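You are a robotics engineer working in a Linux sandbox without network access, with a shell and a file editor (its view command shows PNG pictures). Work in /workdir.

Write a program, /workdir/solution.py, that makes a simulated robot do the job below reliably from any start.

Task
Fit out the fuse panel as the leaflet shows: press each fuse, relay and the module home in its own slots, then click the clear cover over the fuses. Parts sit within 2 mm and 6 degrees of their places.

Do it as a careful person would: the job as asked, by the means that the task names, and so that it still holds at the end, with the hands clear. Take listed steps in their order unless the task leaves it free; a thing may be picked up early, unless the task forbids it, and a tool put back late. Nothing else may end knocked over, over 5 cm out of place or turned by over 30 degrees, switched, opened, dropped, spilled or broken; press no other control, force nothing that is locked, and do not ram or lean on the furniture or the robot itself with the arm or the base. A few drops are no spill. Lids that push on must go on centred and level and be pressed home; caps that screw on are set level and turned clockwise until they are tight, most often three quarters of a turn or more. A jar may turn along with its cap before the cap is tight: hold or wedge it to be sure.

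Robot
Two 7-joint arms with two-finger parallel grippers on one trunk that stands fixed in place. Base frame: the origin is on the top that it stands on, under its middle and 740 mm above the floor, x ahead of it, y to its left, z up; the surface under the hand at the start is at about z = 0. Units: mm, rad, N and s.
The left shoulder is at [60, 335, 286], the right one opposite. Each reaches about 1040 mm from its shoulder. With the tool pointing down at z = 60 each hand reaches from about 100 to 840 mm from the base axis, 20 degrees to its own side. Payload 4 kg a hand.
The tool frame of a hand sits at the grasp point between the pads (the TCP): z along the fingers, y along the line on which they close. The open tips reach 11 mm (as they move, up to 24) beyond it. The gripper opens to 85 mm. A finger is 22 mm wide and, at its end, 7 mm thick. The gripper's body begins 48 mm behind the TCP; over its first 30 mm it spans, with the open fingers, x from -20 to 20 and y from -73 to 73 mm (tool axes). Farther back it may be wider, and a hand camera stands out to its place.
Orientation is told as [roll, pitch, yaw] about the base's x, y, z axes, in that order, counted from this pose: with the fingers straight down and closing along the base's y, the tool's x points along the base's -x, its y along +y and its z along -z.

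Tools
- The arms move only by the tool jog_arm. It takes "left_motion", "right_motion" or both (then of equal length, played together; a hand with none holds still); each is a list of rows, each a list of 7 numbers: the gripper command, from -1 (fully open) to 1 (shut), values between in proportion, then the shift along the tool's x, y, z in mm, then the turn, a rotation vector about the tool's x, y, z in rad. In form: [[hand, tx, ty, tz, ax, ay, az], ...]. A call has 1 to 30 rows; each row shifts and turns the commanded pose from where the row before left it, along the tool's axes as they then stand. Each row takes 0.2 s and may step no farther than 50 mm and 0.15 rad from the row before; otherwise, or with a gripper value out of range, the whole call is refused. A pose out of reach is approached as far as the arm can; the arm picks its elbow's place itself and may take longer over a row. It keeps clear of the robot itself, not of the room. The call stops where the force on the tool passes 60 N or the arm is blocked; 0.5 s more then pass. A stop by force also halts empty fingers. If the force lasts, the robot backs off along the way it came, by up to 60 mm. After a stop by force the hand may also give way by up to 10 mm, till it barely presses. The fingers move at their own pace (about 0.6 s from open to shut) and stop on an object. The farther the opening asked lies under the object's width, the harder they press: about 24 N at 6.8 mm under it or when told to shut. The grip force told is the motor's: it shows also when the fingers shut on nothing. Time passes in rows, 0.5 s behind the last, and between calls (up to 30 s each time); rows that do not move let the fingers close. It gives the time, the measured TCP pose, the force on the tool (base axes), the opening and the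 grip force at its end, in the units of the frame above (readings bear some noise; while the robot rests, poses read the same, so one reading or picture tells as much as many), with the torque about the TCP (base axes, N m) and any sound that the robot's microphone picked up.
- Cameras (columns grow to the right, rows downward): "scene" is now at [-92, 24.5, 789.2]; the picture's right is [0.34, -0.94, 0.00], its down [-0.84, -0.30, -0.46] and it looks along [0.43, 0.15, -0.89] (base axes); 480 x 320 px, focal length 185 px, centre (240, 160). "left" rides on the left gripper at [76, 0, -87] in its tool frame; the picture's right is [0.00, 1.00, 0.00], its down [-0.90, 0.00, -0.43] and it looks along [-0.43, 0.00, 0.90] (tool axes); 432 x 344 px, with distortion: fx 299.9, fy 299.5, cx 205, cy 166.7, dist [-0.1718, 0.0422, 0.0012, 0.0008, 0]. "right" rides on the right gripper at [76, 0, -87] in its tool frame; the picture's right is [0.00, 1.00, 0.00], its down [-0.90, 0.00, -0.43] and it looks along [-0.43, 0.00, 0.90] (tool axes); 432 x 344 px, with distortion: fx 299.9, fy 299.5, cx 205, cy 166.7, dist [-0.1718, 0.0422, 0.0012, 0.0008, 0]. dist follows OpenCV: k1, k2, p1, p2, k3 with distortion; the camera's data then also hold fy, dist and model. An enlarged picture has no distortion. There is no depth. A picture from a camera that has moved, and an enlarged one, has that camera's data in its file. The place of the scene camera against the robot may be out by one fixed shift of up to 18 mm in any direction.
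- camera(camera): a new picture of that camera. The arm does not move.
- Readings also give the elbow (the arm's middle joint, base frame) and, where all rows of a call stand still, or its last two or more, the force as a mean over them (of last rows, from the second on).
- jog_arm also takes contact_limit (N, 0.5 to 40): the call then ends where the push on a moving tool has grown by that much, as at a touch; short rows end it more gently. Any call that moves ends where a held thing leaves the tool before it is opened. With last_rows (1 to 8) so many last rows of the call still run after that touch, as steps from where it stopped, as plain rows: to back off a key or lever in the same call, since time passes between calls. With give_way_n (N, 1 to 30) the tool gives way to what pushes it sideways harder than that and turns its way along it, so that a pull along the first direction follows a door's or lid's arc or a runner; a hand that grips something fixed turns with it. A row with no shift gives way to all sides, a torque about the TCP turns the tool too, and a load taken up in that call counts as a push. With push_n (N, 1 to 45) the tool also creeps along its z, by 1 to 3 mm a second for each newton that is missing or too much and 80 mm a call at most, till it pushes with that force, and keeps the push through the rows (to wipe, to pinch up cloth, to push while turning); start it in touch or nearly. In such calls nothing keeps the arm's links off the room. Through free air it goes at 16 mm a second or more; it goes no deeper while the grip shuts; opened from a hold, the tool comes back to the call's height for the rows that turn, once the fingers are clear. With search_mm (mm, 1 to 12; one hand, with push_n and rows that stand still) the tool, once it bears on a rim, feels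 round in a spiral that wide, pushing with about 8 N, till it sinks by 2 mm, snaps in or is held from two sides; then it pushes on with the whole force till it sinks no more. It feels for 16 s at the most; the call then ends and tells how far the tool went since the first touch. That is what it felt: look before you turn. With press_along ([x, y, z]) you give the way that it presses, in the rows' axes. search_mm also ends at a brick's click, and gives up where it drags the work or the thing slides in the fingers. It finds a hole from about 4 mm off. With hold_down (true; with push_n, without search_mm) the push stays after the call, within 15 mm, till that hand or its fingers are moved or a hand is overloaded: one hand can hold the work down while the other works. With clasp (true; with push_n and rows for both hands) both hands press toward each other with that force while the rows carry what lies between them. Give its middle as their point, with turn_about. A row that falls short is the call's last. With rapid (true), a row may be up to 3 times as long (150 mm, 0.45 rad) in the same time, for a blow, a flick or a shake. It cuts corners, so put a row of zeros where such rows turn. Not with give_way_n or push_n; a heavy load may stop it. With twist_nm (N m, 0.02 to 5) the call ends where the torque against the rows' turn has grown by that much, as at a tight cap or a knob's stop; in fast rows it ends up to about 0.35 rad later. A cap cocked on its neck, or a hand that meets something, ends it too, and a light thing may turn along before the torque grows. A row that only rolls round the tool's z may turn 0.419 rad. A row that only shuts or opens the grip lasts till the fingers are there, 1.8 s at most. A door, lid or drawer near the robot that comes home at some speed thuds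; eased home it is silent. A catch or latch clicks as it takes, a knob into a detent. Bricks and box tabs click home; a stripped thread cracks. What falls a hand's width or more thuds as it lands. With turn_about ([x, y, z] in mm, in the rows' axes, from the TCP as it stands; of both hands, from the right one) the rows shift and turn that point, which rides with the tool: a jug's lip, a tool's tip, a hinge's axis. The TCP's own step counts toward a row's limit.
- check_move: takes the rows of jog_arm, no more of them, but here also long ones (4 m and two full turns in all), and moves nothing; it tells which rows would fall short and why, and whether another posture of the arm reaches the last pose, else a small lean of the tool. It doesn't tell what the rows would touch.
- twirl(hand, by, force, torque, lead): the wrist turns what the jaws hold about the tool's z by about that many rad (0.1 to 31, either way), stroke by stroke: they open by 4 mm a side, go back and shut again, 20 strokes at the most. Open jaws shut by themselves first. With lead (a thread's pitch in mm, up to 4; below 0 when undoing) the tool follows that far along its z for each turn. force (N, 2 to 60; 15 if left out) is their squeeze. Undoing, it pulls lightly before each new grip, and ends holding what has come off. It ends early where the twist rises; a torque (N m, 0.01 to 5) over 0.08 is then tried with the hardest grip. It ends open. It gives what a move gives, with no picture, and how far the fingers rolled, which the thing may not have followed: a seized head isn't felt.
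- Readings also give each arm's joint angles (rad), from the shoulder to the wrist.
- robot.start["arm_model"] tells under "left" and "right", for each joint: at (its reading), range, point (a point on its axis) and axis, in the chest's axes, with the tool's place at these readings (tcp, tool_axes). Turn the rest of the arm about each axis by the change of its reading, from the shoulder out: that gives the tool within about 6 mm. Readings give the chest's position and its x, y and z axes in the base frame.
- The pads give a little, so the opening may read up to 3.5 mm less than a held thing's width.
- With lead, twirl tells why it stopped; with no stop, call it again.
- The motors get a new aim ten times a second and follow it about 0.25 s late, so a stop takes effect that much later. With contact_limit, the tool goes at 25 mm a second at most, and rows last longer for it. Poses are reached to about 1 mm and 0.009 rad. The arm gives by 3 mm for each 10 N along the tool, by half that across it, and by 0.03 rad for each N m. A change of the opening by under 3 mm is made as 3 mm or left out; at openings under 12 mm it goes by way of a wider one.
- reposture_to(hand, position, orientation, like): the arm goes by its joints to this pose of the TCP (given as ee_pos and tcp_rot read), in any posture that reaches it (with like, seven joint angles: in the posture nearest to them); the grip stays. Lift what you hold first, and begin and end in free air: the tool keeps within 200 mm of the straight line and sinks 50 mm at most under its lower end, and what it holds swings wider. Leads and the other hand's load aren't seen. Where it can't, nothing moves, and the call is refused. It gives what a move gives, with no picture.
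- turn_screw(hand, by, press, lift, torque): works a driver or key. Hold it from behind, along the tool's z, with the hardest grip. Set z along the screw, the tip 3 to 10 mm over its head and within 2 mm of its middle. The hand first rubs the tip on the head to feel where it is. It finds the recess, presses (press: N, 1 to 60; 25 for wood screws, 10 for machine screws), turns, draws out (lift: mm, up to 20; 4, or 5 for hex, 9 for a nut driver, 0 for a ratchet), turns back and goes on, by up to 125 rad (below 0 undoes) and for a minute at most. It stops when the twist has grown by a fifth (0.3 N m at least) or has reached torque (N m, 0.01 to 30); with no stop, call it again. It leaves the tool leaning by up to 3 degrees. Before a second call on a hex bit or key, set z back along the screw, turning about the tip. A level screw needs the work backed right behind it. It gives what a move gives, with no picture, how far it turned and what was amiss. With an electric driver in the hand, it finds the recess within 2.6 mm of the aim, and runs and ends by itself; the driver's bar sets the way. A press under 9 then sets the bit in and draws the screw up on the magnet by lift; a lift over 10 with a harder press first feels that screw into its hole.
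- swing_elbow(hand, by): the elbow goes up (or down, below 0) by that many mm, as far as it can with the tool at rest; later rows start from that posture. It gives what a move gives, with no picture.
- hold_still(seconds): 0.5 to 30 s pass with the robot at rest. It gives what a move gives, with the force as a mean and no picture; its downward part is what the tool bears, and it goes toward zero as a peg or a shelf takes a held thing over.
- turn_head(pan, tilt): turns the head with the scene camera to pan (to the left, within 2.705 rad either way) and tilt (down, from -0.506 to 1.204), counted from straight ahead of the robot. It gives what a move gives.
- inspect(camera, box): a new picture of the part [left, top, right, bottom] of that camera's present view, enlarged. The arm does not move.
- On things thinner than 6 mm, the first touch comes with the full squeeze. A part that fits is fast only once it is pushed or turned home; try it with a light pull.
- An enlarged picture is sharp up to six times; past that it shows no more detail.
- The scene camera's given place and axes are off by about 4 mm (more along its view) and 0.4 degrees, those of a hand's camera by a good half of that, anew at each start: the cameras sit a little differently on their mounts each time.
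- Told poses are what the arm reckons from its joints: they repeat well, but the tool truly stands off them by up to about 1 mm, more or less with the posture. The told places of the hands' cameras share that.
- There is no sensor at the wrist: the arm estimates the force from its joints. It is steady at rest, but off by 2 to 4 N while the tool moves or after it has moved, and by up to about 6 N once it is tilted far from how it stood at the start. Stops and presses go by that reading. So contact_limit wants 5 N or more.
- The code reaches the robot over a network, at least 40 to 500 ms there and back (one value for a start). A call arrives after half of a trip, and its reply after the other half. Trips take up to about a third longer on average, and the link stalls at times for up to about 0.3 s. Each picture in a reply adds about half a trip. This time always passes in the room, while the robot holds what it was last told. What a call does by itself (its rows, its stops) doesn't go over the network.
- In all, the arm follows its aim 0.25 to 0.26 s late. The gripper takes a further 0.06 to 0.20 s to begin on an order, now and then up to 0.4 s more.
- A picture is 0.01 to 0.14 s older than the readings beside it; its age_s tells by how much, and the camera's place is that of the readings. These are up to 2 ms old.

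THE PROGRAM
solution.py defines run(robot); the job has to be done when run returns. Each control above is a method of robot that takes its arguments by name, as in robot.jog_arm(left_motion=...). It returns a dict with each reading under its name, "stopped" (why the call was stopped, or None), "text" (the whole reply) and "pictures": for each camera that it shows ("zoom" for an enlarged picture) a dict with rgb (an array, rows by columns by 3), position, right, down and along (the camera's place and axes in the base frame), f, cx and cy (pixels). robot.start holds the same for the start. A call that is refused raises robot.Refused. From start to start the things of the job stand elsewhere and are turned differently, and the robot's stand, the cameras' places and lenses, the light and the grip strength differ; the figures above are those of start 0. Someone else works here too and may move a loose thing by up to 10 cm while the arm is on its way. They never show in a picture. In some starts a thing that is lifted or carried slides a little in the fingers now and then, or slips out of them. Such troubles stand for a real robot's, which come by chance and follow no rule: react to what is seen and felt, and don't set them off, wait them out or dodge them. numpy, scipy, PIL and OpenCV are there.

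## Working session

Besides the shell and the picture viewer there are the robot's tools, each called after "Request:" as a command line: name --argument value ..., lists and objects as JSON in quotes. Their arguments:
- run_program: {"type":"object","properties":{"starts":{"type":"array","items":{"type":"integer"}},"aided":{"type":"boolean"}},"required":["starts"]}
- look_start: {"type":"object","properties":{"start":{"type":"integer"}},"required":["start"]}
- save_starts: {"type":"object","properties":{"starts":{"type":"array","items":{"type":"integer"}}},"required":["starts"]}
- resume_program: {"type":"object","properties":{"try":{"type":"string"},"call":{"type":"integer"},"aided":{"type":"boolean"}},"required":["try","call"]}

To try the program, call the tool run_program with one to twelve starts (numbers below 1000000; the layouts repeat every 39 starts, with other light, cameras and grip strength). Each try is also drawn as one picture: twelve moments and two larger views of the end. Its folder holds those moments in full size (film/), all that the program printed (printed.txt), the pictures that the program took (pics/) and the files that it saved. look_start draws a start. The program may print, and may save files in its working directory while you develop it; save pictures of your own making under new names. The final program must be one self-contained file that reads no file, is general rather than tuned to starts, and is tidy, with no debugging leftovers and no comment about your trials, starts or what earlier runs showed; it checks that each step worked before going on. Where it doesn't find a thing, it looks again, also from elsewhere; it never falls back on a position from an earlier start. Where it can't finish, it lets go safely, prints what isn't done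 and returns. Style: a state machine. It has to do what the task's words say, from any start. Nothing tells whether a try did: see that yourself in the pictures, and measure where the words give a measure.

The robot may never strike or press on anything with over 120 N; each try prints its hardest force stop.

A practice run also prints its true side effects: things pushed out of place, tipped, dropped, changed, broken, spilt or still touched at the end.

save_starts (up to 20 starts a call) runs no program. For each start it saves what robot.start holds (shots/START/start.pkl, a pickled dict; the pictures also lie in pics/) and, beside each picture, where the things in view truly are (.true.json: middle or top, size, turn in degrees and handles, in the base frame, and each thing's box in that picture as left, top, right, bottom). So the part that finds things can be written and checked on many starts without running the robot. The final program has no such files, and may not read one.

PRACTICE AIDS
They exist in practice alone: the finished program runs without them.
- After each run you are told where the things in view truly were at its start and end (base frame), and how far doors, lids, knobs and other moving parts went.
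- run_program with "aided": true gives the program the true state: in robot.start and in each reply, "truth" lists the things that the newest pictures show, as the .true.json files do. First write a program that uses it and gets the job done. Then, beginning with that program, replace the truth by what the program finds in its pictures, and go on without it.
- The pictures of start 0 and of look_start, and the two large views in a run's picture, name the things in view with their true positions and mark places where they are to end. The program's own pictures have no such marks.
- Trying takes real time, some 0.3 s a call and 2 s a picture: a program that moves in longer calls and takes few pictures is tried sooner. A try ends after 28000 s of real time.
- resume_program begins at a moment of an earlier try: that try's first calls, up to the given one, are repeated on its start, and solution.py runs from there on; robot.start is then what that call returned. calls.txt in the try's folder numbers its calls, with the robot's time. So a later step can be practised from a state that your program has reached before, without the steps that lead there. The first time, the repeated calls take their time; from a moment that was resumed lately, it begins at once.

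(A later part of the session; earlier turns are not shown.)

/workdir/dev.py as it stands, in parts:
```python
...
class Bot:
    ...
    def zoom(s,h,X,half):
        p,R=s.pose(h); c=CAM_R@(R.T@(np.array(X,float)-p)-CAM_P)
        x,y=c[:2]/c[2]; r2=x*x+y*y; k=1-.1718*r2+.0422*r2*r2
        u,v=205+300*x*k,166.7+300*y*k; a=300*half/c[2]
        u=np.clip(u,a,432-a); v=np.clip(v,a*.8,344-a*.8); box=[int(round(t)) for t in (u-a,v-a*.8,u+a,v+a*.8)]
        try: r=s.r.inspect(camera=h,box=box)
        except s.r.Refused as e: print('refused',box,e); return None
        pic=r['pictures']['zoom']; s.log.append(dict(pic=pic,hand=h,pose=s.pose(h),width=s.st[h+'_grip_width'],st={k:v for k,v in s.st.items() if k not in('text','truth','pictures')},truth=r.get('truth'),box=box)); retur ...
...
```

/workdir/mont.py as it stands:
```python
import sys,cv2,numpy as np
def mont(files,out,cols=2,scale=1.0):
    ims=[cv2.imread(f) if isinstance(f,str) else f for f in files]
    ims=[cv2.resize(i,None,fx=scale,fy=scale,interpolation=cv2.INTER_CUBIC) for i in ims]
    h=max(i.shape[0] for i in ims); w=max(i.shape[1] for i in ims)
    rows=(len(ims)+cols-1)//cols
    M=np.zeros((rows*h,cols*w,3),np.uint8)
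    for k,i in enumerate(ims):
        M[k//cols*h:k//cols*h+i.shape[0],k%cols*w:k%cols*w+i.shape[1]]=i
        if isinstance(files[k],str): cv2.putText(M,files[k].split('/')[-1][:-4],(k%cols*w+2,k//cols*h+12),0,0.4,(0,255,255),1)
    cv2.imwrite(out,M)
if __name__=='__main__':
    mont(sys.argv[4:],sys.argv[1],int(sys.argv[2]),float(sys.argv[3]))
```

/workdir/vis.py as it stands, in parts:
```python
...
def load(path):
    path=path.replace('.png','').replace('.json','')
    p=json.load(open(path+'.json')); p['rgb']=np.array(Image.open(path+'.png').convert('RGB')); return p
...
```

```bash
cd /workdir && cat src/50_hand.py src/90_plug.py
```

```text
# --------------------------------------------------------------------------------------------------------- one hand

WRIST_LENGTH, ARM_LENGTH = 309.5, 722.0
JOINT_STIFFNESS = np.array([1.2e6] * 4 + [3e5] * 3)


class Setback(Exception):
    """A step did not work; the state machine decides how to go on."""


class Hand:
    """One arm with its gripper and camera."""

    def __init__(self, robot, readings, name):
        self.robot, self.readings, self.name = robot, readings, name
        self.side = 1 if name == "left" else -1
        self.shoulder = np.array([60.0, 335.0 * self.side, 286.0])
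        self.lens = robot.start["pictures"][name]
        self.mount = CAMERA_MOUNT
        self.asked_opening = 85.0
        self.sighted = None
        self.heard = []
        self.rest = pointing_down(self.shoulder + (250, 230 * self.side, 60), 0.7 * self.side)

    @property
    def pose(self):
        """The tool's pose. A picture's camera data tell it more exactly than the readings do."""
        if self.sighted is not None:
            return self.sighted
        axes = Rotation.from_euler("xyz", self.readings[self.name + "_tcp_rot"]).as_matrix()
        return pose(self.readings[self.name + "_ee_pos"], axes * (-1, 1, -1))

    @property
    def joints(self):
        return np.array(self.readings[self.name + "_joint angles"])

    @property
    def opening(self):
        return self.readings[self.name + "_grip_width"]

    @property
    def shape(self):
        return hand_shape(round(self.opening, 1))

    @property
    def looks(self):
        return pad_shape(round(self.opening, 1))

    @property
    def is_holding(self):
        return self.asked_opening == 0 and self.opening > 2.5

    @property
    def snapped(self):
        return self.heard[-1:] in (["snap"], ["click"])

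    @property
    def give(self):
        """How far, and which way, the tool yields to each newton that pushes it up."""
        model, bent, joints = self.robot.start["arm_model"][self.name], np.eye(4), []
        for angle, at, point, axis in zip(self.joints, model["at"], np.array(model["point"]), model["axis"]):
            joints.append((apply(bent, point), bent[:3, :3] @ axis))
            bent = bent @ pose(point) @ turn(axis, angle - at) @ pose(-point)
        levers = np.array([np.cross(axis, apply(bent, model["tcp"]) - point) for point, axis in joints])
        return levers.T @ (levers[:, 2] / JOINT_STIFFNESS) + 0.16 * (Z + self.pose[2, 2] * self.pose[:3, 2])

    def motion(self, rows):
        grip = 1 - 2 * self.asked_opening / 85
        return {self.name + "_motion": [[grip] + [float(value) for value in row] for row in rows]}

    def jog(self, rows, **options):
        """Plays the rows and tells why they were stopped, if they were."""
        for first in range(0, len(rows), 30):
            reply = self.robot.jog_arm(**self.motion(rows[first:first + 30]), **options)
            self.readings.update(reply)
            self.sighted = None
            self.heard += re.findall(r"snap|click|pop", "".join(re.findall(r"heard:.*", reply["text"])))
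            if reply["stopped"]:
                return reply["stopped"]
        return None

    def grip(self, opening):
        self.asked_opening = float(np.clip(opening, 0, 85))
        self.jog([np.zeros(6)])

    def move(self, *goals, pace=45.0, **options):
        """Goes through the poses on straight lines, `pace` mm a row at most."""
        return self.jog(rows_through(subdivided([self.pose, *goals], pace)), **options)

    def set_down(self):
        """Lowers what the hand holds till it touches, and lets go."""
        self.move(shift(z=-self.pose[2, 3]) @ self.pose, pace=2.5, contact_limit=6)
        self.grip(self.opening + 12)
        self.move(self.pose @ shift(z=-45), pace=10)

    def press(self, home, stall, forces):
        """Pushes the tool down to `home` against a resistance that begins `stall` mm above it, with one force after
        the other till something snaps, and eases off. The arm's give is made up for, so that the push is straight."""
        give, aim = self.give, self.pose
        path = [shift(z=stall) @ home, pose(Z * stall - give * 12) @ home]
        for force in forces:
            path.append(pose(-give * force) @ home)
            stopped = self.jog(rows_through(subdivided([aim, *path], 3.0)))
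            if stopped:
                raise Setback(f"the push was stopped ({stopped})")
            aim, path = path[-1], []
            log("push", force, vec(inverse(home) @ self.pose)[:3] * (1, 1, -1), self.force, self.heard)
            if self.snapped:
                break
        self.jog(rows_through([aim, self.pose]))

    def bearings(self, tool):
        """A pose told as the wrist's distance and heading from the shoulder, the TCP's height, the turn of the
        wrist and the lean of the tool. Paths that are straight in these keep the joints within their ranges."""
        wrist = apply(tool, -WRIST_LENGTH * Z) - self.shoulder
        lean = unit(np.cross(-Z, tool[:3, 2])) * np.arccos(np.clip(-tool[2, 2], -1, 1))
        roll = wrap(heading_of((turn(lean, -1) @ tool)[:3, 0]) - heading_of(wrist))
        return np.r_[length(wrist[:2]), heading_of(wrist), tool[2, 3], roll, lean]

    def pose_at(self, bearings):
        distance, heading, height, roll = bearings[:4]
        tool = turn(bearings[4:], 1) @ pointing_down((0, 0, 0), heading + roll)
        place = self.shoulder + distance * toward(heading) + WRIST_LENGTH * tool[:3, 2]
        return pose((place[0], place[1], height)) @ tool

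    def route(self, goal, height):
        """The poses of a way that rises to the height, swings round the shoulder and comes down to the goal."""
        start, end = self.bearings(self.pose), self.bearings(goal)
        wound = -self.side * self.joints[6]
        start[3] = wound + wrap(start[3] - wound)
        if abs(end[3] - start[3]) > PI and abs(end[3]) > 3.0:
            end[3] = start[3] + wrap(end[3] - start[3])
        for bearings in (start, end):
            bearings[2] = max(bearings[2], height)
            rise = apply(self.pose_at(bearings), -WRIST_LENGTH * Z)[2] - self.shoulder[2]
            bearings[0] = min(bearings[0], np.sqrt(ARM_LENGTH ** 2 - rise ** 2))
        count = 1 + int(length((end - start) * (0.01, 4, 0, 1.5, 2, 2, 2)))
        return [self.pose_at(start + (end - start) * k / count) for k in range(count + 1)] + [goal]

    def travel(self, route):
        goal = route[-1]
        stopped = self.move(*route)
        if not stopped and not self.is_at(goal):
            stopped = self.move(goal)
        if stopped or not self.is_at(goal):
            raise Setback(f"the {self.name} hand did not get where it was sent ({stopped})")

    def untwist(self):
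        """Brings the arm back to its usual posture, elbow up and wrist bent down, while the tool stays where it is."""
        if self.joints[5] < 0 or np.abs(wrap(self.joints[[2, 4]])).max() > 1.2:
            log("untwist", self.name, self.joints)
            start = self.robot.start[self.name + "_joint angles"]
            like = [float(angle) for angle in (self.joints[0], start[1], 0, start[3], 0, start[5], 0)]
            self.readings.update(self.robot.reposture_to(
                hand=self.name, position=list(self.readings[self.name + "_ee_pos"]),
                orientation=list(self.readings[self.name + "_tcp_rot"]), like=like))
            self.sighted = None
            log("untwisted", self.joints)

    def is_at(self, goal):
        distance, angle = apart(self.pose, goal)
        return distance < 4 and angle < 0.04

    def spans(self, tool, margin=0.0):
        """Whether the arm's length suits a pose."""
        return 250 + margin < length(apply(tool, -WRIST_LENGTH * Z) - self.shoulder) < ARM_LENGTH - margin

    def strain(self, tool):
        """How near a pose takes the arm to being stretched out or folded up (0 to 1)."""
        return abs(length(apply(tool, -WRIST_LENGTH * Z) - self.shoulder) - 470) / 250

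    def reaches(self, route):
        """Whether the arm can go through these poses."""
        try:
            rows = rows_through([self.pose, *route])
            return "fall short" not in self.robot.check_move(**self.motion(rows))["text"]
        except self.robot.Refused:
            return False

    def picture(self, point, radius):
        """An enlarged picture of a ball round a point that is given in the tool's frame."""
        local = apply(inverse(self.mount), point)
        slope = local[:2] / max(local[2], 1)
        spread = min(slope @ slope, 2.0)
        bend = self.lens.get("dist", (0, 0))
        middle = (self.lens["cx"], self.lens["cy"]) + self.lens["f"] * slope * (
            1 + bend[0] * spread + bend[1] * spread ** 2)
        picture = enlarged(self.robot, self.name, middle, self.lens["f"] * radius / max(local[2], 1))
        self.sighted = told_camera(picture) @ inverse(CAMERA_MOUNT)
        return picture

    def locate(self):
        """Learns the tool's exact pose from the data that come with a picture."""
        self.picture((0, 0, 0), 20)

    def look(self, point, radius, blockers=()):
        """A view of a ball round a point, in the base frame."""
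        picture = self.picture(apply(inverse(self.pose), point), radius)
        return View(picture, self.pose @ self.mount, [(self.looks, self.pose), *blockers])

    def look_in_hand(self, point, radius):
        """The same in the tool's frame."""
        return View(self.picture(point, radius), self.mount, [(self.looks, np.eye(4))])

    def calibrate(self):
        """Finds how the camera really sits on the gripper from pictures of the finger pads."""
        count = 0
        for opening in (60, 45, 85):
            self.grip(opening)
            view = View(self.picture((6, 0, 4), opening / 2 + 10), self.mount)
            guesses = [pose(self.mount[:3, 2] * depth) for depth in (-6, -3, 0, 3, 6)]
            fit = search(self.looks, [view], guesses, 2 if count else 8,
                         (4, 4, 4, 0.001, 0.001, 0.003), slide=self.mount[:3, 2])[0]
            if fit.score > 0.55:
                count += 1
                self.mount = turn(rotvec(fit.pose), -1 / count) @ pose(-fit.pose[:3, 3] / count) @ self.mount
        return count > 1


def told_camera(picture):
    return frame(picture["position"], picture["right"], picture["along"])


def enlarged(robot, camera, middle, half_height):
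    size = np.array(robot.start["pictures"][camera]["rgb"].shape[1::-1])
    half = size / size[1] * np.clip(half_height, size[1] / 12, size[1] / 2)
    middle = np.clip(middle, half, size - half)
    box = [int(round(edge)) for edge in np.r_[middle - half, middle + half]]
    return robot.inspect(camera=camera, box=box)["pictures"]["zoom"]


def subdivided(poses, pace):
    """The poses with enough others between them that each step makes a row."""
    steps = [poses[0]]
    for end in poses[1:]:
        start = steps[-1]
        twist, way = rotvec(start[:3, :3].T @ end[:3, :3]), end[:3, 3] - start[:3, 3]
        count = int(np.ceil(max(length(way) / pace, length(twist) / 0.145) - 1e-4))
        steps += [pose(way * k / count) @ start @ turn(twist, k / count) for k in range(1, count + 1)]
    return steps if len(steps) > 1 else steps * 2


def rows_through(poses):
    steps = [inverse(start) @ end for start, end in zip(poses, poses[1:])]
    return [np.r_[step[:3, 3], rotvec(step)] for step in steps]

    # ----------------------------------------------------------------------------------------------------- plugging

    def refit_panel(self, hand):
        """Measures the panel with the plugging hand's camera. Where few slots show, fitted parts serve as marks."""
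        bench, shape, marks = self.bench, panel_shape(), {FUSE: FUSE, COVER: RELAY}.get(self.kind)
        standing = [(thing.kind.shape, thing.pose) for thing in bench.loose]
        for step in bench.fitted:
            if step.kind is marks:
                shape.include(marks.shape, step.seat)
            else:
                standing.append((step.kind.shape, bench.seat(step)))
        view = hand.look(self.seat[:3, 3], 75 if self.kind in (MODULE, COVER) else 45,
                         [*standing, (self.kind.shape, hand.pose @ self.held)])
        level = pose(bench.panel[:3, 3] * (1, 1, 0)) @ turn(Z, heading_of(bench.panel[:3, 0]))
        fit = max((refine(shape, [view], shift(x, y) @ bench.panel, (2, 2, 0.3, 0.002, 0.002, 0.005), 2.0, level)
                   for x, y in itertools.product((0, -2, 2, -4, 4), (0, -2, 2))), key=lambda fit: fit.merit)
        note("panel", fit, view, PANEL, bench.panel)
        if fit.score < 0.45:
            raise Setback("the panel is not where it was")
        bench.panel = fit.pose

    def has_slid(self):
        """Whether the part's edges have left the places where they were when it was measured."""
        view = self.own_view()
        fit = Fit(self.kind.shape, [view], self.own_fit.pose)
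        note(f"own c={fit.cross_score:.2f}/{self.own_fit.cross_score:.2f}", fit, view, self.kind.shape, self.own_fit.pose)
        return fit.cross_score < 0.55 * self.own_fit.cross_score

    def plug(self):
        """Lines the part up over its seat and pushes it in."""
        hand, kind = self.holder, self.kind
        clear = kind.reach or BLOCK_TOP - PANEL_TOP + FUSE.height
        seats = self.seatings(hand, self.held)
        if not seats:
            raise Setback("the hand does not reach the seat with the part held so")
        flip = inverse(self.seat) @ seats[0]

        def tool_at(height):
            return self.seat @ shift(z=height) @ flip @ inverse(self.held)

        self.plug_tries += 1
        self.send(hand, tool_at(clear + 25))
        for gap in (9, 2.5):
            if self.plug_tries < 3 and self.has_slid():
                hand.move(tool_at(clear + 25))
                return self.show
            self.refit_panel(hand)
            if hand.move(tool_at(clear + gap), pace=5, contact_limit=8):
                raise Setback("something is in the way over the seat")
        grip_depth = apply(inverse(self.held), hand.shape.corners)[:, 2].min()
        if grip_depth > kind.height - 2.5 or self.held[2, 2] > -0.8 or clearance(
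                hand.shape, tool_at(1), self.bench.low_obstacles(self.seat[:3, 3])) < 0:
            raise Setback("the part sits badly in the fingers")
        hand.locate()
        log("off", vec(inverse(flip) @ inverse(self.seat) @ hand.pose @ self.held), kind.height - grip_depth, hand.joints)
        hand.heard = []
        hand.press(tool_at(0), kind.stall, (17, 21, 25))
        if not hand.snapped and not self.stands_in_seat():
            hand.move(shift(z=clear + 10) @ hand.pose, pace=5)
            if self.plug_tries > 3 or not hand.is_holding:
                raise Setback("the part does not go into its slots")
            return self.show
        hand.grip(max(13, hand.opening + 5))
        hand.move(hand.pose @ shift(z=-kind.height - 6), pace=8)
        return self.press_home

    def stands_in_seat(self):
        """Whether the held part has gone so far into its slots that it will stay there by itself."""
        hand, kind = self.holder, self.kind
        view = self.own_view().moved(inverse(self.seat) @ hand.pose, [(PANEL, pose(-np.array(self.step.seat)))])
        now = inverse(self.seat) @ hand.pose @ self.held
        heading = turn(Z, round(heading_of(now[:3, 0]) / PI) * PI)
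        fits = [refine(kind.shape, [view], shift(z=height) @ heading, (0.3, 0.3, 2, 0.02, 0.02, 0.01), 1.5)
                for height in np.arange(0, 13, 2.0)]
        fit = max(fits, key=lambda fit: fit.score)
        note("stands", fit, view, kind.shape)
        cocked = kind is COVER and fit.pose[2, 2] < np.cos(0.045)
        return fit.score > 0.5 and fit.pose[2, 3] < (1.5 if kind is FUSE else kind.stall + 2) and not cocked

    def press_home(self):
        """Presses on the part's top with shut fingers and feels whether it is all the way down. Till then it counts
        as loose, so that it is taken out and plugged in anew after a setback."""
        hand, kind = self.holder, self.kind
        self.last_seen = self.seat[:3, 3]
        self.bench.loose.append(Thing(kind, self.step.colour, self.seat))
        top = pointing_down(apply(self.seat, Z * (kind.height - 0.8)), heading_of(hand.pose[:3, 0]))
        top = top @ fingertip(0, np.arcsin(hand.pose[2, 0]), 50)
        hand.move(shift(z=kind.stall + 6) @ top)
        hand.grip(0)
        hand.move(shift(z=-4) @ top, pace=2, contact_limit=5)
        height = hand.pose[2, 3] - top[2, 3]
        log("touch", height, hand.heard)
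        if -2.5 < height < kind.stall + 4:
            hand.press(top, max(height, 0), (25, 32, 40))
            height = hand.pose[2, 3] - top[2, 3]
        hand.move(shift(z=30) @ top)
        log("pressed", height, hand.heard)
        if abs(height) > (2.5 if hand.snapped else 1.0):
            raise Setback("the part is not home")
        self.bench.loose.pop()
        self.bench.fitted.append(self.step)
        return self.choose

    # ------------------------------------------------------------------------------------------- when things go wrong

    def recover(self):
        """Frees the hands; lays a held part down, and has a part that was lost or missed looked for anew."""
        if self.bench.panel is None or self.step is None:
            return self.survey if self.bench.panel is not None else self.prepare
        keeper = self.holder if self.holder and self.thing is None and self.holder.is_holding else None
        if self.holder and not keeper and self.thing is None and self.holder.asked_opening == 0:
            self.last_seen = self.holder.pose[:3, 3]
        for hand in self.hands:
            if hand is not keeper and not hand.is_at(hand.rest):
                hand.grip(max(hand.asked_opening, hand.opening + 6))
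                hand.move(hand.pose @ shift(z=-45), pace=10)
        if self.thing in self.bench.loose:
            self.bench.loose.remove(self.thing)
        self.thing, self.holder = None, keeper
        if keeper and self.setbacks_in_a_row < 5:
            keeper.move(shift(z=25) @ keeper.pose, pace=10)
            return self.put_down
        if keeper:
            keeper.set_down()
            self.last_seen = keeper.pose[:3, 3]
        return self.choose

    def finish(self):
        """Lets go, takes the hands away and tells what is left undone."""
        for hand in self.hands:
            try:
                if hand.is_holding:
                    hand.set_down()
                self.park(hand)
            except (Setback, self.robot.Refused) as setback:
                print(f"the {hand.name} hand could not be parked: {setback}")
        undone = [step.name for step in self.bench.open_steps]
        print("Not done: " + ", ".join(undone) if undone else "The fuse panel is fitted out.")
        log("END", undone, self.readings["time_s"], [(t["name"], t["centre"][2]) for t in self.robot.truth.values() if "cover" in t["name"]])


def run(robot):
    Job(robot).run()


NAMES = {FUSE: "fuse", RELAY: "relay", FLASHER: "flasher", MODULE: "module", COVER: "cover"}
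```

```bash
cd /workdir && sed -n 295,480p runs/055_start369/calls.txt | grep -v check_move | awk '{printf "%s %s %s|", $1,$2,$4} END{print ""}'; cat vis.py | head -80; cat tr.py
```

```text
296 335.6 jog_arm|306 343.7 jog_arm|307 346.6 jog_arm|308 346.6 inspect|309 347.9 jog_arm|310 348.7 jog_arm|311 350.4 jog_arm|312 352.4 jog_arm|313 356.4 jog_arm|314 357.9 jog_arm|316 360.6 jog_arm|317 360.6 inspect|318 360.8 inspect|320 368.4 jog_arm|321 371.7 jog_arm|322 373.9 jog_arm|323 373.9 inspect|324 375.8 jog_arm|325 376.6 jog_arm|326 378.3 jog_arm|327 380.8 jog_arm|328 386.9 jog_arm|329 388.5 jog_arm|331 392.6 jog_arm|332 392.6 inspect|334 393.5 jog_arm|335 393.6 inspect|336 395.4 jog_arm|337 396.2 jog_arm|338 401.1 jog_arm|339 401.9 jog_arm|340 403.4 jog_arm|342 404.5 jog_arm|344 409.9 jog_arm|345 409.9 inspect|346 410.1 inspect|347 410.3 inspect|349 416.3 jog_arm|351 430.6 jog_arm|352 435.9 jog_arm|353 438.0 jog_arm|354 438.1 inspect|355 439.4 jog_arm|356 440.1 jog_arm|357 441.9 jog_arm|358 444.4 jog_arm|359 446.5 jog_arm|360 448.2 jog_arm|362 452.6 jog_arm|363 452.6 inspect|365 453.7 jog_arm|366 453.8 inspect|367 455.4 jog_arm|368 456.2 jog_arm|369 461.9 jog_arm|370 466.2 reposture_to|372 470.5 jog_arm|373 470.6 inspect|374 470.7 inspect|375 470.9 inspect|376 471.8 inspect|378 476.6 jog_arm|380 492.6 jog_arm|381 494.6 jog_arm|382 496.7 jog_arm|383 496.8 inspect|384 498.1 jog_arm|385 498.8 jog_arm|386 500.6 jog_arm|387 502.9 jog_arm|388 505.1 jog_arm|389 506.6 jog_arm|391 509.4 jog_arm|392 509.5 inspect|394 510.4 jog_arm|395 510.4 inspect|396 512.1 jog_arm|397 512.9 jog_arm|398 518.0 jog_arm|399 518.8 jog_arm|400 520.3 jog_arm|402 521.2 jog_arm|403 524.4 reposture_to|405 530.5 jog_arm|406 530.6 inspect|408 532.1 jog_arm|409 532.2 inspect|411 534.0 jog_arm|412 534.0 inspect|413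 534.1 inspect|414 535.1 inspect|415 536.0 inspect|417 538.2 jog_arm|418 538.2 inspect|419 538.4 inspect|420 539.2 inspect|421 540.0 inspect|422 542.3 inspect|424 544.6 jog_arm|425 544.7 inspect|427 546.3 jog_arm|428 546.4 inspect|430 549.7 jog_arm|431 549.8 inspect|433 554.7 jog_arm|434 554.7 inspect|436 559.5 jog_arm|437 559.5 inspect|439 561.5 jog_arm|440 561.5 inspect|442 565.9 jog_arm|443 565.9 inspect|445 567.7 jog_arm|447 572.0 jog_arm|448 572.0 inspect|450 576.5 jog_arm|452 578.5 jog_arm|453 578.5 inspect|455 583.9 jog_arm|456 583.9 inspect|458 587.2 jog_arm|460 591.0 jog_arm|461 591.1 inspect|463 593.1 jog_arm|464 593.2 inspect|466 598.8 jog_arm|468 601.0 jog_arm|469 601.1 inspect|471 603.1 jog_arm|472 603.2 inspect|473 603.4 inspect|475 606.4 jog_arm|477 608.4 jog_arm|478 608.5 inspect|480 612.5 jog_arm|
from core import *
import pickle
from mont import mont
np.set_printoptions(precision=2,suppress=True,linewidth=200)
def told(p): return frame(p['position'],p['right'],p['along'])
def overlay(view,items,scale=1.5,text=''):
    im=cv2.resize(view.rgb[...,::-1],None,fx=scale,fy=scale,interpolation=cv2.INTER_CUBIC)
    for shape,w in items:
        P,px,n,wt,k=view.edges_of(shape,w)
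        for p,q,ww in zip(px,n,wt):
            c=(p+.5)*scale-.5; t=np.array([q[1],-q[0]])*1.5
            cv2.line(im,tuple(np.round((c-t)*16).astype(int)),tuple(np.round((c+t)*16).astype(int)),(0,255,0) if ww>.4 else (255,0,255),1,cv2.LINE_AA,4)
    cv2.putText(im,text,(3,14),0,.45,(0,255,255),1)
    return im
def bundle(make,par,free,views,poses,spread,iters=4,reach=1.0,verbose=True):
    """dims + per-view pose; make(par)->Shape"""
    par=dict(par); priors=list(poses); poses=list(poses)
    for it in range(iters):
        S=make(par); Sd=[make({**par,k:par[k]+1e-3}) for k in free]
        nf=len(free); H=np.eye(nf)/3.**2; g=np.zeros(nf); sc=[]
        for i,v in enumerate(views):
            f=refine(S,[v],poses[i],spread,reach,priors[i]); poses[i]=w=f.pose; sc.append(f.score)
            P,px,n,wt,_=v.edges_of(S,w); size=v.pixel_size(P).mean(); span=max(3,reach*(1 if it<iters-2 else .4)/size)
            off,st=v.find_edges(px,n,span)
            pl=unit(np.column_stack([n,-((px+off[:,None]*n-v.centre)*n).sum(1)/v.focal]))@v.camera[:3,:3].T
            r=((P-v.eye)*pl).sum(1); W=wt*st/(1+(r/(.5*span*size))**2)**2/max(.1,size)**2
            L=apply(inverse(w),P); idx=((L[:,None]-S.samples[None,:,:3])**2).sum(2).argmin(1)
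            J=np.column_stack([(((s.samples[idx,:3]-S.samples[idx,:3])*1e3@w[:3,:3].T)*pl).sum(1) if len(s.samples)==len(S.samples) else 0*r for s in Sd])
            Jp=np.hstack([pl,np.cross(P-apply(w,S.middle),pl)])
            A=Jp.T*W@Jp+np.diag(1/np.array(spread)**2); B=Jp.T*W@J
            strayed=np.r_[apply(w,S.middle)-apply(priors[i],S.middle),rotvec(w[:3,:3]@priors[i][:3,:3].T)]
            H+=J.T*W@J-B.T@np.linalg.solve(A,B); g+=J.T@(W*r)-B.T@np.linalg.solve(A,Jp.T@(W*r)+strayed/np.array(spread)**2)
        d=-np.linalg.solve(H,g)
        for k,x in zip(free,d): par[k]+=x
    if verbose: print({k:(round(float(par[k]),2),round(float(s),2)) for k,s in zip(free,np.sqrt(np.diag(np.linalg.inv(H))))},np.round(sc,2))
    return par,poses
import json
from PIL import Image
def load(path):
    path=path.replace('.png','').replace('.json','')
    p=json.load(open(path+'.json')); p['rgb']=np.array(Image.open(path+'.png').convert('RGB')); return p
def vec(M): return np.r_[M[:3,3],np.degrees(rotvec(M))]
def views(run):
    """the noted views of a run: dicts with i,text,view,shape,pose"""
    import core,glob
    d=glob.glob('/workdir/runs/'+run)[0]; f=open(d+'/views.pkl','rb'); out=[]
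    while True:
        try: out.append(pickle.load(f))
        except EOFError: break
    for o in out: o['dir']=d
    return out
def view_of(o):
    import core
    return View(load(pic_of(o)),o['camera'],[(eval(n.replace('STAND','FEET'),vars(core)),w) for n,w in o['blockers']])

_TH={}
def pic_of(o):
    import glob,os
    d=o['dir']; th=lambda f: cv2.resize(cv2.imread(f),(27,21),interpolation=cv2.INTER_AREA)[2:].astype(np.int16)
    if d not in _TH:
        c=d+'/thumbs.pkl'
        if not os.path.exists(c):
            F=sorted(glob.glob(d+'/pics/*zoom.png')); pickle.dump((F,np.array([th(f) for f in F])),open(c,'wb'))
        _TH[d]=pickle.load(open(c,'rb'))
    F,T=_TH[d]; return F[np.abs(T-th(f"{d}/n{o['i']:03d}.jpg")).mean((1,2,3)).argmin()]
import json,glob,sys
s=sys.argv[1]; seen={}
for f in glob.glob(f'shots/{s}/pics/*.true.json'):
    d=json.load(open(f)); d=d if isinstance(d,list) else d.get('things',d)
    for t in d:
        if 'fuse' in t['name'] or 'relay' in t['name']: seen[t['name']]=t.get('centre') or t.get('middle')
print(seen)
```

```bash
cd /workdir && cat runs/055_start369/pics/100_zoom.json 2>/dev/null | head -c 600; echo; python - <<'E'
import json,glob,re,numpy as np
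d='runs/055_start369'
calls=[l.split() for l in open(d+'/calls.txt')]
ins=[c for c in calls if c[3] in('inspect',)]
F=sorted(glob.glob(d+'/pics/*zoom.json'),key=lambda f:int(re.findall(r'(\d+)_zoom',f)[0]))
print(len(ins),len(F))
for c,f in zip(ins,F):
    if 270<=int(c[0])<=430:
        p=json.load(open(f)); pos=np.array(p['position']); al=np.array(p['along']); r=np.array(p['right']); dn=np.array(p['down'])
        import PIL.Image as I; w,h=I.open(f.replace('json','png')).size
        ray=al+r*(w/2-p['cx'])/p['f']+dn*(h/2-p['cy'])/p['f']; g=pos-ray*pos[2]/ray[2]
        print(c[0],c[1],f.split('/')[-1],pos.round(),g.round(),round(p['f']))
E
cat mont.py
```

```text
1365 1365
271 303.4 304_zoom.json [285. 744. 287.] [372. 664.   0.] 316
272 303.5 305_zoom.json [285. 745. 287.] [335. 796.   0.] 1341
277 309.6 311_zoom.json [ 262. -403.  288.] [ 144. -364.    0.] 324
282 315.7 316_zoom.json [ 24. 689. 286.] [139. 661.   0.] 316
283 315.8 317_zoom.json [ 24. 690. 286.] [228. 801.   0.] 1588
284 316.5 318_zoom.json [ 24. 690. 286.] [207. 803.   0.] 1594
288 326.6 323_zoom.json [ 28. 128. 287.] [ 83. 234.   0.] 317
289 326.8 324_zoom.json [ 29. 128. 287.] [223. 243.   0.] 1669
290 327.4 325_zoom.json [ 29. 128. 287.] [217. 102.   0.] 1443
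291 328.0 326_zoom.json [ 29. 128. 287.] [212. 373.   0.] 1644
292 328.7 327_zoom.json [ 29. 128. 287.] [211. 291.   0.] 1668
293 329.4 328_zoom.json [ 29. 128. 287.] [211. 201.   0.] 1658
294 330.2 329_zoom.json [ 29. 128. 287.] [109. 233.   0.] 1788
308 346.6 344_zoom.json [180. 133. 100.] [117. 244.   0.] 1128
317 360.6 353_zoom.json [259. 188. 286.] [134. 202.   0.] 322
318 360.8 354_zoom.json [259. 188. 286.] [ 37. 243.   0.] 1740
323 373.9 360_zoom.json [-23. 134. 101.] [ 43. 247.   0.] 1154
332 392.6 370_zoom.json [-132.  288.  287.] [-31. 216.   0.] 322
335 393.6 373_zoom.json [-131.  288.  286.] [-31. 217.   0.] 321
345 409.9 384_zoom.json [ 73. 140. 288.] [-26. 208.   0.] 318
346 410.1 385_zoom.json [ 73. 140. 287.] [-29. 213.   0.] 1788
347 410.3 386_zoom.json [ 74. 140. 287.] [-27. 210.   0.] 1057
354 438.1 394_zoom.json [-27. 140. 148.] [-25. 218.   0.] 1182
363 452.6 403_zoom.json [-143.  293.  285.] [-41. 223.   0.] 322
366 453.8 406_zoom.json [-144.  294.  288.] [-43. 223.   0.] 324
373 470.6 414_zoom.json [125. 117. 287.] [ 88. 230.  -0.] 317
374 470.7 415_zoom.json [125. 117. 287.] [-44. 220.   0.] 1646
375 470.9 416_zoom.json [125. 117. 287.] [-47. 220.   0.] 1012
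376 471.8 417_zoom.json [125. 117. 287.] [-55. 219.   0.] 579
383 496.8 425_zoom.json [-38. 263. 168.] [-34. 223.   0.] 1206
392 509.5 434_zoom.json [-156.  299.  286.] [-53. 231.   0.] 322
395 510.4 437_zoom.json [-156.  298.  287.] [-52. 231.   0.] 323
406 530.6 449_zoom.json [ 36. 139. 287.] [-49. 221.   0.] 317
409 532.2 452_zoom.json [126. 117. 286.] [ 90. 231.   0.] 317
412 534.0 455_zoom.json [ 35. 137. 288.] [-50. 223.   0.] 318
413 534.1 456_zoom.json [ 35. 137. 287.] [-18. 298.   0.] 847
414 535.1 457_zoom.json [ 36. 137. 287.] [ 16. 234.   0.] 556
415 536.0 458_zoom.json [ 36. 137. 287.] [-11. 181.   0.] 546
418 538.2 461_zoom.json [125. 117. 286.] [ 90. 230.   0.] 316
419 538.4 462_zoom.json [124. 117. 286.] [226. 247.   0.] 1588
420 539.2 463_zoom.json [124. 117. 286.] [218. 143.   0.] 1297
421 540.0 464_zoom.json [124. 117. 286.] [-71. 261.   0.] 1052
422 542.3 465_zoom.json [124. 117. 286.] [-60. 210.   0.] 566
425 544.7 468_zoom.json [ 36. 138. 287.] [-49. 221.   0.] 318
428 546.4 472_zoom.json [126. 117. 285.] [ 89. 230.   0.] 315
import sys,cv2,numpy as np
def mont(files,out,cols=2,scale=1.0):
    ims=[cv2.imread(f) if isinstance(f,str) else f for f in files]
    ims=[cv2.resize(i,None,fx=scale,fy=scale,interpolation=cv2.INTER_CUBIC) for i in ims]
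    h=max(i.shape[0] for i in ims); w=max(i.shape[1] for i in ims)
    rows=(len(ims)+cols-1)//cols
    M=np.zeros((rows*h,cols*w,3),np.uint8)
    for k,i in enumerate(ims):
        M[k//cols*h:k//cols*h+i.shape[0],k%cols*w:k%cols*w+i.shape[1]]=i
        if isinstance(files[k],str): cv2.putText(M,files[k].split('/')[-1][:-4],(k%cols*w+2,k//cols*h+12),0,0.4,(0,255,255),1)
    cv2.imwrite(out,M)
if __name__=='__main__':
    mont(sys.argv[4:],sys.argv[1],int(sys.argv[2]),float(sys.argv[3]))
```

```bash
cd /workdir && P=runs/055_start369/pics; python mont.py v/a.png 4 0.85 $P/{323,329,344,353,354,360,384,385,394,414,415,425,434,449,455,461}_zoom.png; cat src/60_bench.py src/70_grasp.py
```

```text
# -------------------------------------------------------------------------------------------------------- the bench

MEETING_PLACE = np.array([130.0, 0.0, 95.0])


class Thing:
    """A part as it was last seen."""

    def __init__(self, kind, colour, where):
        self.kind, self.colour, self.pose = kind, colour, where

    @property
    def place(self):
        return apply(self.pose, self.kind.centre)

    def suits(self, step):
        return (self.kind, self.colour) == (step.kind, step.colour)

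    def covers(self, place, eye):
        """Whether a place that is seen from the eye may be a spot on this part."""
        back = inverse(self.pose)
        return self.kind.shape.hides(apply(back, [place + 5 * unit(place - eye)]), apply(back, eye), 2)[0]


class Bench:
    """Where everything is known to be."""

    def __init__(self):
        self.panel = self.sheet = None
        self.loose, self.fitted, self.taken_places, self.tight_places = [], [], [], []

    def seat(self, step):
        return self.panel @ pose(step.seat)

    @property
    def open_steps(self):
        return [step for step in LEAFLET if step not in self.fitted]

    @property
    def things(self):
        return self.loose + [Thing(step.kind, step.colour, self.seat(step)) for step in self.fitted]

    @property
    def furniture(self):
        found = [(FEET, np.eye(4)), (SURROUNDINGS, self.panel), (SHEET, self.sheet)]
        return [(shape, where) for shape, where in found if where is not None]

    @property
    def tall_obstacles(self):
        return [(BENCH_TOP, np.eye(4))] + self.furniture

    def low_obstacles(self, place, *without, within=130):
        return [(FIXTURE, self.panel)] + [(thing.kind.shape, thing.pose) for thing in self.things
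                                          if thing not in without and length(thing.place[:2] - place[:2]) < within]

    def obstacles(self, place, *without):
        return self.tall_obstacles + self.low_obstacles(place, *without)

    def neighbours(self, thing):
        """The loose parts that lie within a hand's breadth of one, the nearest first."""
        gaps = {other: clearance(thing.kind.shape, thing.pose, [(other.kind.shape, other.pose)])
                for other in self.loose if other is not thing}
        return sorted((other for other in gaps if gaps[other] < 40), key=gaps.get)

    def hidden_share(self, thing, eye):
        """How much of a part the things round it hide from an eye."""
        body = apply(thing.pose, thing.kind.centre + CELLS[::37] * thing.kind.size)
        return np.any([shape.hides(apply(inverse(where), body), apply(inverse(where), eye))
                       for shape, where in self.low_obstacles(thing.place, thing)], 0).mean()

    def explains(self, place, colour, eye, doubting):
        """Whether a spot belongs to a known part. In doubt, a loose one counts only if its colour is the same."""
        return any(thing.covers(place, eye) and not (doubting and thing in self.loose and thing.colour != colour)
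                   for thing in self.things)

    def in_socket(self, thing):
        """Whether a part is a fuse that has got into the module's wider socket."""
        return thing.kind is FUSE and np.abs(thing.place - apply(self.panel, WIDE_SOCKET)).max() < 9

    def grasps(self, thing):
        found = grasps_of(thing) + (socket_grasps(self.panel) if self.in_socket(thing) else [])
        return found if thing.kind is COVER else found + drags_of(thing)

    def floor(self, kind, points, without=None):
        """The height of the highest surface that could bear a kind of part under each point, give or take a few mm."""
        supports = [(FIXTURE, self.panel)] + [(thing.kind.shape, thing.pose) for thing in self.things
                                              if thing.kind.radius > kind.radius and thing.kind is not without]
        heights, sky = np.zeros(len(points)), 200
        for shape, where in supports:
            enter, leave = shape.crossings(apply(inverse(where), points * (1, 1, 0) + sky * Z), -where[2:3, :3])
            tops = np.where(enter < leave, sky - enter, 0)
            tops[points[:, 2:] < tops - np.clip(0.3 * tops, 3, 7)] = 0
            heights = np.maximum(heights, tops.max(1))
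        return heights

    def footings(self, kind, view, place):
        """The likely points of support of a part that the view shows at a place; it may be seen through the cover."""
        rise, levels = kind.size[0] / 2, np.arange(60.0, -1, -1)
        feet = np.array([view.on_level(view.project(place), level + rise) for level in levels]) - rise * Z
        return feet[list({np.argmax(self.floor(kind, feet, without) >= levels - 0.5) for without in (None, COVER)})]

    def settled(self, kind, where, eye):
        """A fitted pose slid along the line of sight till it rests on what lies under it. An upright part is left
        as it is, since its contacts may reach into a hole."""
        if kind.reach and where[2, 2] > 0.75:
            return where
        corners = apply(where, kind.shape.corners)
        gap = (corners[:, 2] - self.floor(kind, corners)).min()
        sight = apply(where, kind.centre) - eye
        return pose(-sight * gap / sight[2]) @ where if abs(gap) < 4 + length(sight) / 100 else where

    def free_places(self, hands):
        """Places on the bare bench that the hands reach well, the roomiest first."""
        places = apply(self.panel, list(itertools.product(range(-150, 190, 20), range(-340, 341, 20), [8.0])))
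        room = np.full(len(places), 55.0)
        for shape, where in self.furniture + [(FIXTURE, self.panel)] + [
                (thing.kind.shape, thing.pose) for thing in self.loose]:
            room = np.minimum(room, shape.clearance(apply(inverse(where), places)))
        for place in self.taken_places:
            room = np.minimum(room, length(places - place) - 50)
        stretch = np.max([np.abs(length(places[:, :2] - hand.shoulder[:2]) - 470) for hand in hands], 0)
        merits = (room - 0.03 * length(places - apply(self.panel, MEETING_PLACE)) - np.maximum(stretch - 170, 0)
                  - np.maximum(130 - FEET.clearance(places), 0))
        return places[np.argsort(-merits)] * (1, 1, 0)

    def ways_out(self, thing, off_centre):
        """The level shifts by which a part can be dragged without running into anything, the roomiest end first;
        places that have proved too tight come later. A part that is pressed off its centre tips over when it is drawn
        to that side."""
        shape, low = thing.kind.shape, self.low_obstacles(thing.place, thing, within=260)
        outline = apply(thing.pose, np.vstack([shape.corners, shape.samples[::5, :3]])) + 1.5 * Z
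        ring = np.array([(thing.kind.radius + gap) * toward(angle) for gap in (0, 8, 16, 24)
                         for angle in np.arange(12) * PI / 6])
        tall, found = self.furniture, []

        def room(points, obstacles):
            return np.min([other.clearance(apply(inverse(where), points)) for other, where in obstacles], 0)

        for heading in np.arange(16) * PI / 8:
            for distance in [*range(5, 80, 5), *range(80, 161, 10)]:
                way = distance * toward(heading)
                if room(outline + way, low + tall).min() < min(0, room(outline, low + tall).min()) - 0.3:
                    break
                end = (thing.place + way)[None]
                around = end * (1, 1, 0) + ring + (self.floor(thing.kind, end)[0] + 2) * Z
                crowding = (room(around, low + tall) < 0).mean()
                cost = 100 * crowding - 0.3 * min(room(end, tall)[0], 100) + 0.05 * distance
                cost += 15 * sum(length(end[0] - place) < 15 for place in self.tight_places)
                found.append((cost + 25 * max(off_centre @ toward(heading), 0), way))
        return [way for _, way in sorted(found, key=lambda entry: entry[0]) if length(way) > 14]


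# -------------------------------------------------------------------------------------------------- choosing a grasp

PLUG, OFFER, FETCH, DRAG = "plug", "offer", "fetch", "drag"
TIP_TRIM, LEAST_CLEARANCE = 2.0, 1.2
MOST_LEAN = 0.85
PLUG_LEANS = (0, 0.25, -0.25, 0.4, -0.4)


class Grasp:
    """A way to take a part: to plug it in as it is held, to offer it to the other hand, or only to fetch it."""

    def __init__(self, purpose, tool, width, handle, back, cost):
        self.purpose, self.tool, self.width, self.cost = purpose, tool, width, cost
        self.handle, self.back, self.opening = handle, back, 0.0
        self.off_centre = np.zeros(3)

    @property
    def share(self):
        """How much of the piece that is gripped lies between the pads."""
        inside = apply(inverse(self.tool), self.handle)
        return ((np.abs(inside[:, 0]) < PAD_HALF - 0.3) & (inside[:, 2] < tip_depth(self.width) - 1)).mean()

    def vantage(self, kind):
        """The tool's pose for the last look before the fingers go down."""
        return self.tool @ shift(z=-28 - kind.radius / 3)

    def fit_in(self, thing, obstacles):
        """Draws the hand back and narrows it till it touches nothing else; tells whether a hold is left."""
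        if self.purpose == DRAG:
            return clearance(whole_hand_shape(0), self.tool, obstacles) >= LEAST_CLEARANCE
        while self.share >= 0.22:
            room = clearance(whole_hand_shape(round(self.width), TIP_TRIM), self.tool, obstacles)
            for play in (12, 7, 4.5) if room >= LEAST_CLEARANCE else ():
                room = clearance(whole_hand_shape(round(self.width + play), TIP_TRIM), self.tool,
                                 obstacles + [(thing.kind.shape, thing.pose)])
                if room >= LEAST_CLEARANCE:
                    self.opening = self.width + play
                    return True
            self.tool = pose(self.back * np.clip(LEAST_CLEARANCE + 0.05 - room, 0.3, 2)) @ self.tool
        return False


def grasps_of(thing):
    """All the ways to take a part, whatever stands round it."""
    kind, where = thing.kind, thing.pose
    upright = where[2, 2] > 0.8
    if kind is FLASHER and abs(where[2, 2]) < 0.7:
        where = where @ turn(Z, heading_of(where[2, :2]))
    size = RIB_SIZE if kind is COVER and upright else kind.size
    centre = Z * (kind.height - size[2] / 2)
    axes, found = where[:3, :3].T, []
    for closing, facing in itertools.product(range(3), (1, -1)):
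        down = max({0, 1, 2} - {closing}, key=lambda index: abs(axes[index, 2]))
        side = 3 - closing - down
        contacts = kind.reach * (closing == 2)
        width = size[closing] + contacts
        if abs(axes[closing, 2]) > 0.5 or width > 70:
            continue
        square = frame(apply(where, centre - Z * contacts / 2), facing * axes[side],
                       -np.sign(axes[down, 2]) * axes[down])
        depth, handle = min(size[down] / 2 + 1.5, 9), apply(where, centre + CELLS * size)
        if kind is FLASHER and side == 2:
            handle = apply(square, CELLS * (kind.height, kind.size[0], 4) + 2.5 * Z)
        leans = (0, 0.3, -0.3, 0.6, -0.55, 0.8, 1.1) + (-0.75,) * (kind is COVER)
        ways = [(FETCH, along * size[side], depth, lean, 5 + 2 * abs(along) + 6 * (contacts > 0) + width / 50)
                for along in ((0, 0.5, -0.5, 0.9, -0.9) if kind is FUSE else (0, 0.3, -0.3)) for lean in leans]
        any_side = kind in (RELAY, FLASHER)
        if upright and (closing == 0 or any_side):
            ways += [(PLUG, 0, kind.plug_cover - size[2] / 2 + 3 * abs(lean), lean, 0) for lean in PLUG_LEANS]
        if side == 2 and facing == -1 and kind is not COVER and (closing == 1 or any_side):
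            along = kind.height / 2 - kind.pick_cover + PAD_HALF
            ways += [(OFFER, along, depth, lean, 1) for lean in ((0,) if kind is FUSE else (0, 0.2, -0.2))]
        for purpose, along, depth, lean, cost in ways:
            tool = square @ shift(along, 0, depth) @ fingertip(width, lean)
            if tool[2, 2] < (-0.4 if purpose == FETCH else -0.7):
                awry = laying_down(kind, inverse(tool) @ where)[1] if purpose == FETCH else 0
                cost += 3 * abs(lean) + 2 * (lean < -0.5 or lean > 0.7) + 5 * awry
                if kind is COVER and not upright or kind is MODULE and purpose == PLUG:
                    handle = apply(square @ shift(along), CELLS * (30, width, size[down]))
                    cost += 8 * awry
                found.append(Grasp(purpose, tool, width, handle, -square[:3, 2], cost))
    return found


def socket_grasps(panel):
    """The ways to take a fuse by its ends with the fingertips on the panel, however it leans in the socket."""
    mouth, width = panel @ pose(WIDE_SOCKET), FUSE.size[1]
    handle = apply(mouth, 3 * (CELLS + Z))
    return [Grasp(FETCH, mouth @ frame(-0.7 * Z, side, -Z) @ shift(along) @ fingertip(width, 0), width, handle, Z, cost)
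            for side in (X, -X) for along, cost in ((0, -3), (6, -2), (-6, -2))]


def drags_of(thing):
    """The ways to set the shut fingertips on a part, to drag it out of a tight place."""
    body = apply(thing.pose, thing.kind.centre + CELLS * thing.kind.size / 0.9)
    found = []
    for heading, lean, along in itertools.product(np.arange(12) * PI / 6, (0, 0.3, 0.6, 0.85, 1.1, -0.5), (0, 1, -1)):
        place = thing.place + along * (3.5 if lean else 9) * toward(heading)
        place[2] = body[length(body[:, :2] - place[:2]) < (6 if lean else 11), 2].max(initial=thing.place[2])
        tool = pointing_down(place, heading) @ fingertip(0, lean, 50)
        found.append(Grasp(DRAG, tool, 0, body, Z, 9 + abs(lean) + 3 * (lean > 0.7) + abs(along)))
        found[-1].off_centre = (place - thing.place) * bool(lean)
    return found


def laying_down(kind, held):
    """The turn of the tool, from pointing down, that brings a held part nearest to its usual resting pose, and the
    angle that is still missing then. The tool can't lean as far toward its camera as away from it, and leans farther
    when it holds the cover high up: a cover that lay on its back then ends upright or at least on end."""
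    ups = [Z] if kind is COVER else [X, -X] + [Y, -Y] * (kind is RELAY)
    if kind is FLASHER:
        ups = [side * unit((held[2, :3] + 1e-3 * held[0, :3]) * (1, 1, 0)) for side in (1, -1)]
    most = MOST_LEAN + 0.5 * (kind is COVER and held[2, 2] > 0 and apply(held, kind.centre)[2] > 25)
    options = []
    for side in ups:
        up = held[:3, :3] @ side
        angle, axis = np.arccos(np.clip(-up[2], -1, 1)), unit(np.cross(up, -Z) + 1e-6 * Y)
        lean = min(angle, most + 0.3 * min(axis[1], 0))
        options.append((axis * lean, angle - lean))
    return min(options, key=lambda option: option[1] + 0.1 * length(option[0]))


def pinched(kind, held):
    """The nearest pose in which a part sits square and centred between the pads."""
    across = held[1, :3]
    square = np.where(np.abs(across) == np.abs(across).max(), across, 0)
    if kind is FLASHER and not square[2]:
        square = across * (1, 1, 0)
    middle = apply(held, kind.shape.middle)
    return pose(middle * (1, 0, 1)) @ turn(np.cross(held[:3, :3] @ unit(square), Y), 1) @ pose(-middle) @ held


def plug_grip(kind, part, cover, closing, lean):
    """The tool's pose with the fingers over the top `cover` mm of a part, closing as near along `closing` as the
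    part's sides allow."""
    sides = {RELAY: (X, Y, -X, -Y), FLASHER: (closing @ part[:3, :3] * (1, 1, 0),)}.get(kind, (X, -X))
    side = max((part[:3, :3] @ unit(side) for side in sides), key=lambda side: side @ closing)
    square = frame(apply(part, Z * (kind.height - cover)), np.cross(side, -part[:3, 2]), -part[:3, 2])
    return square @ fingertip(kind.size[0], lean)
```

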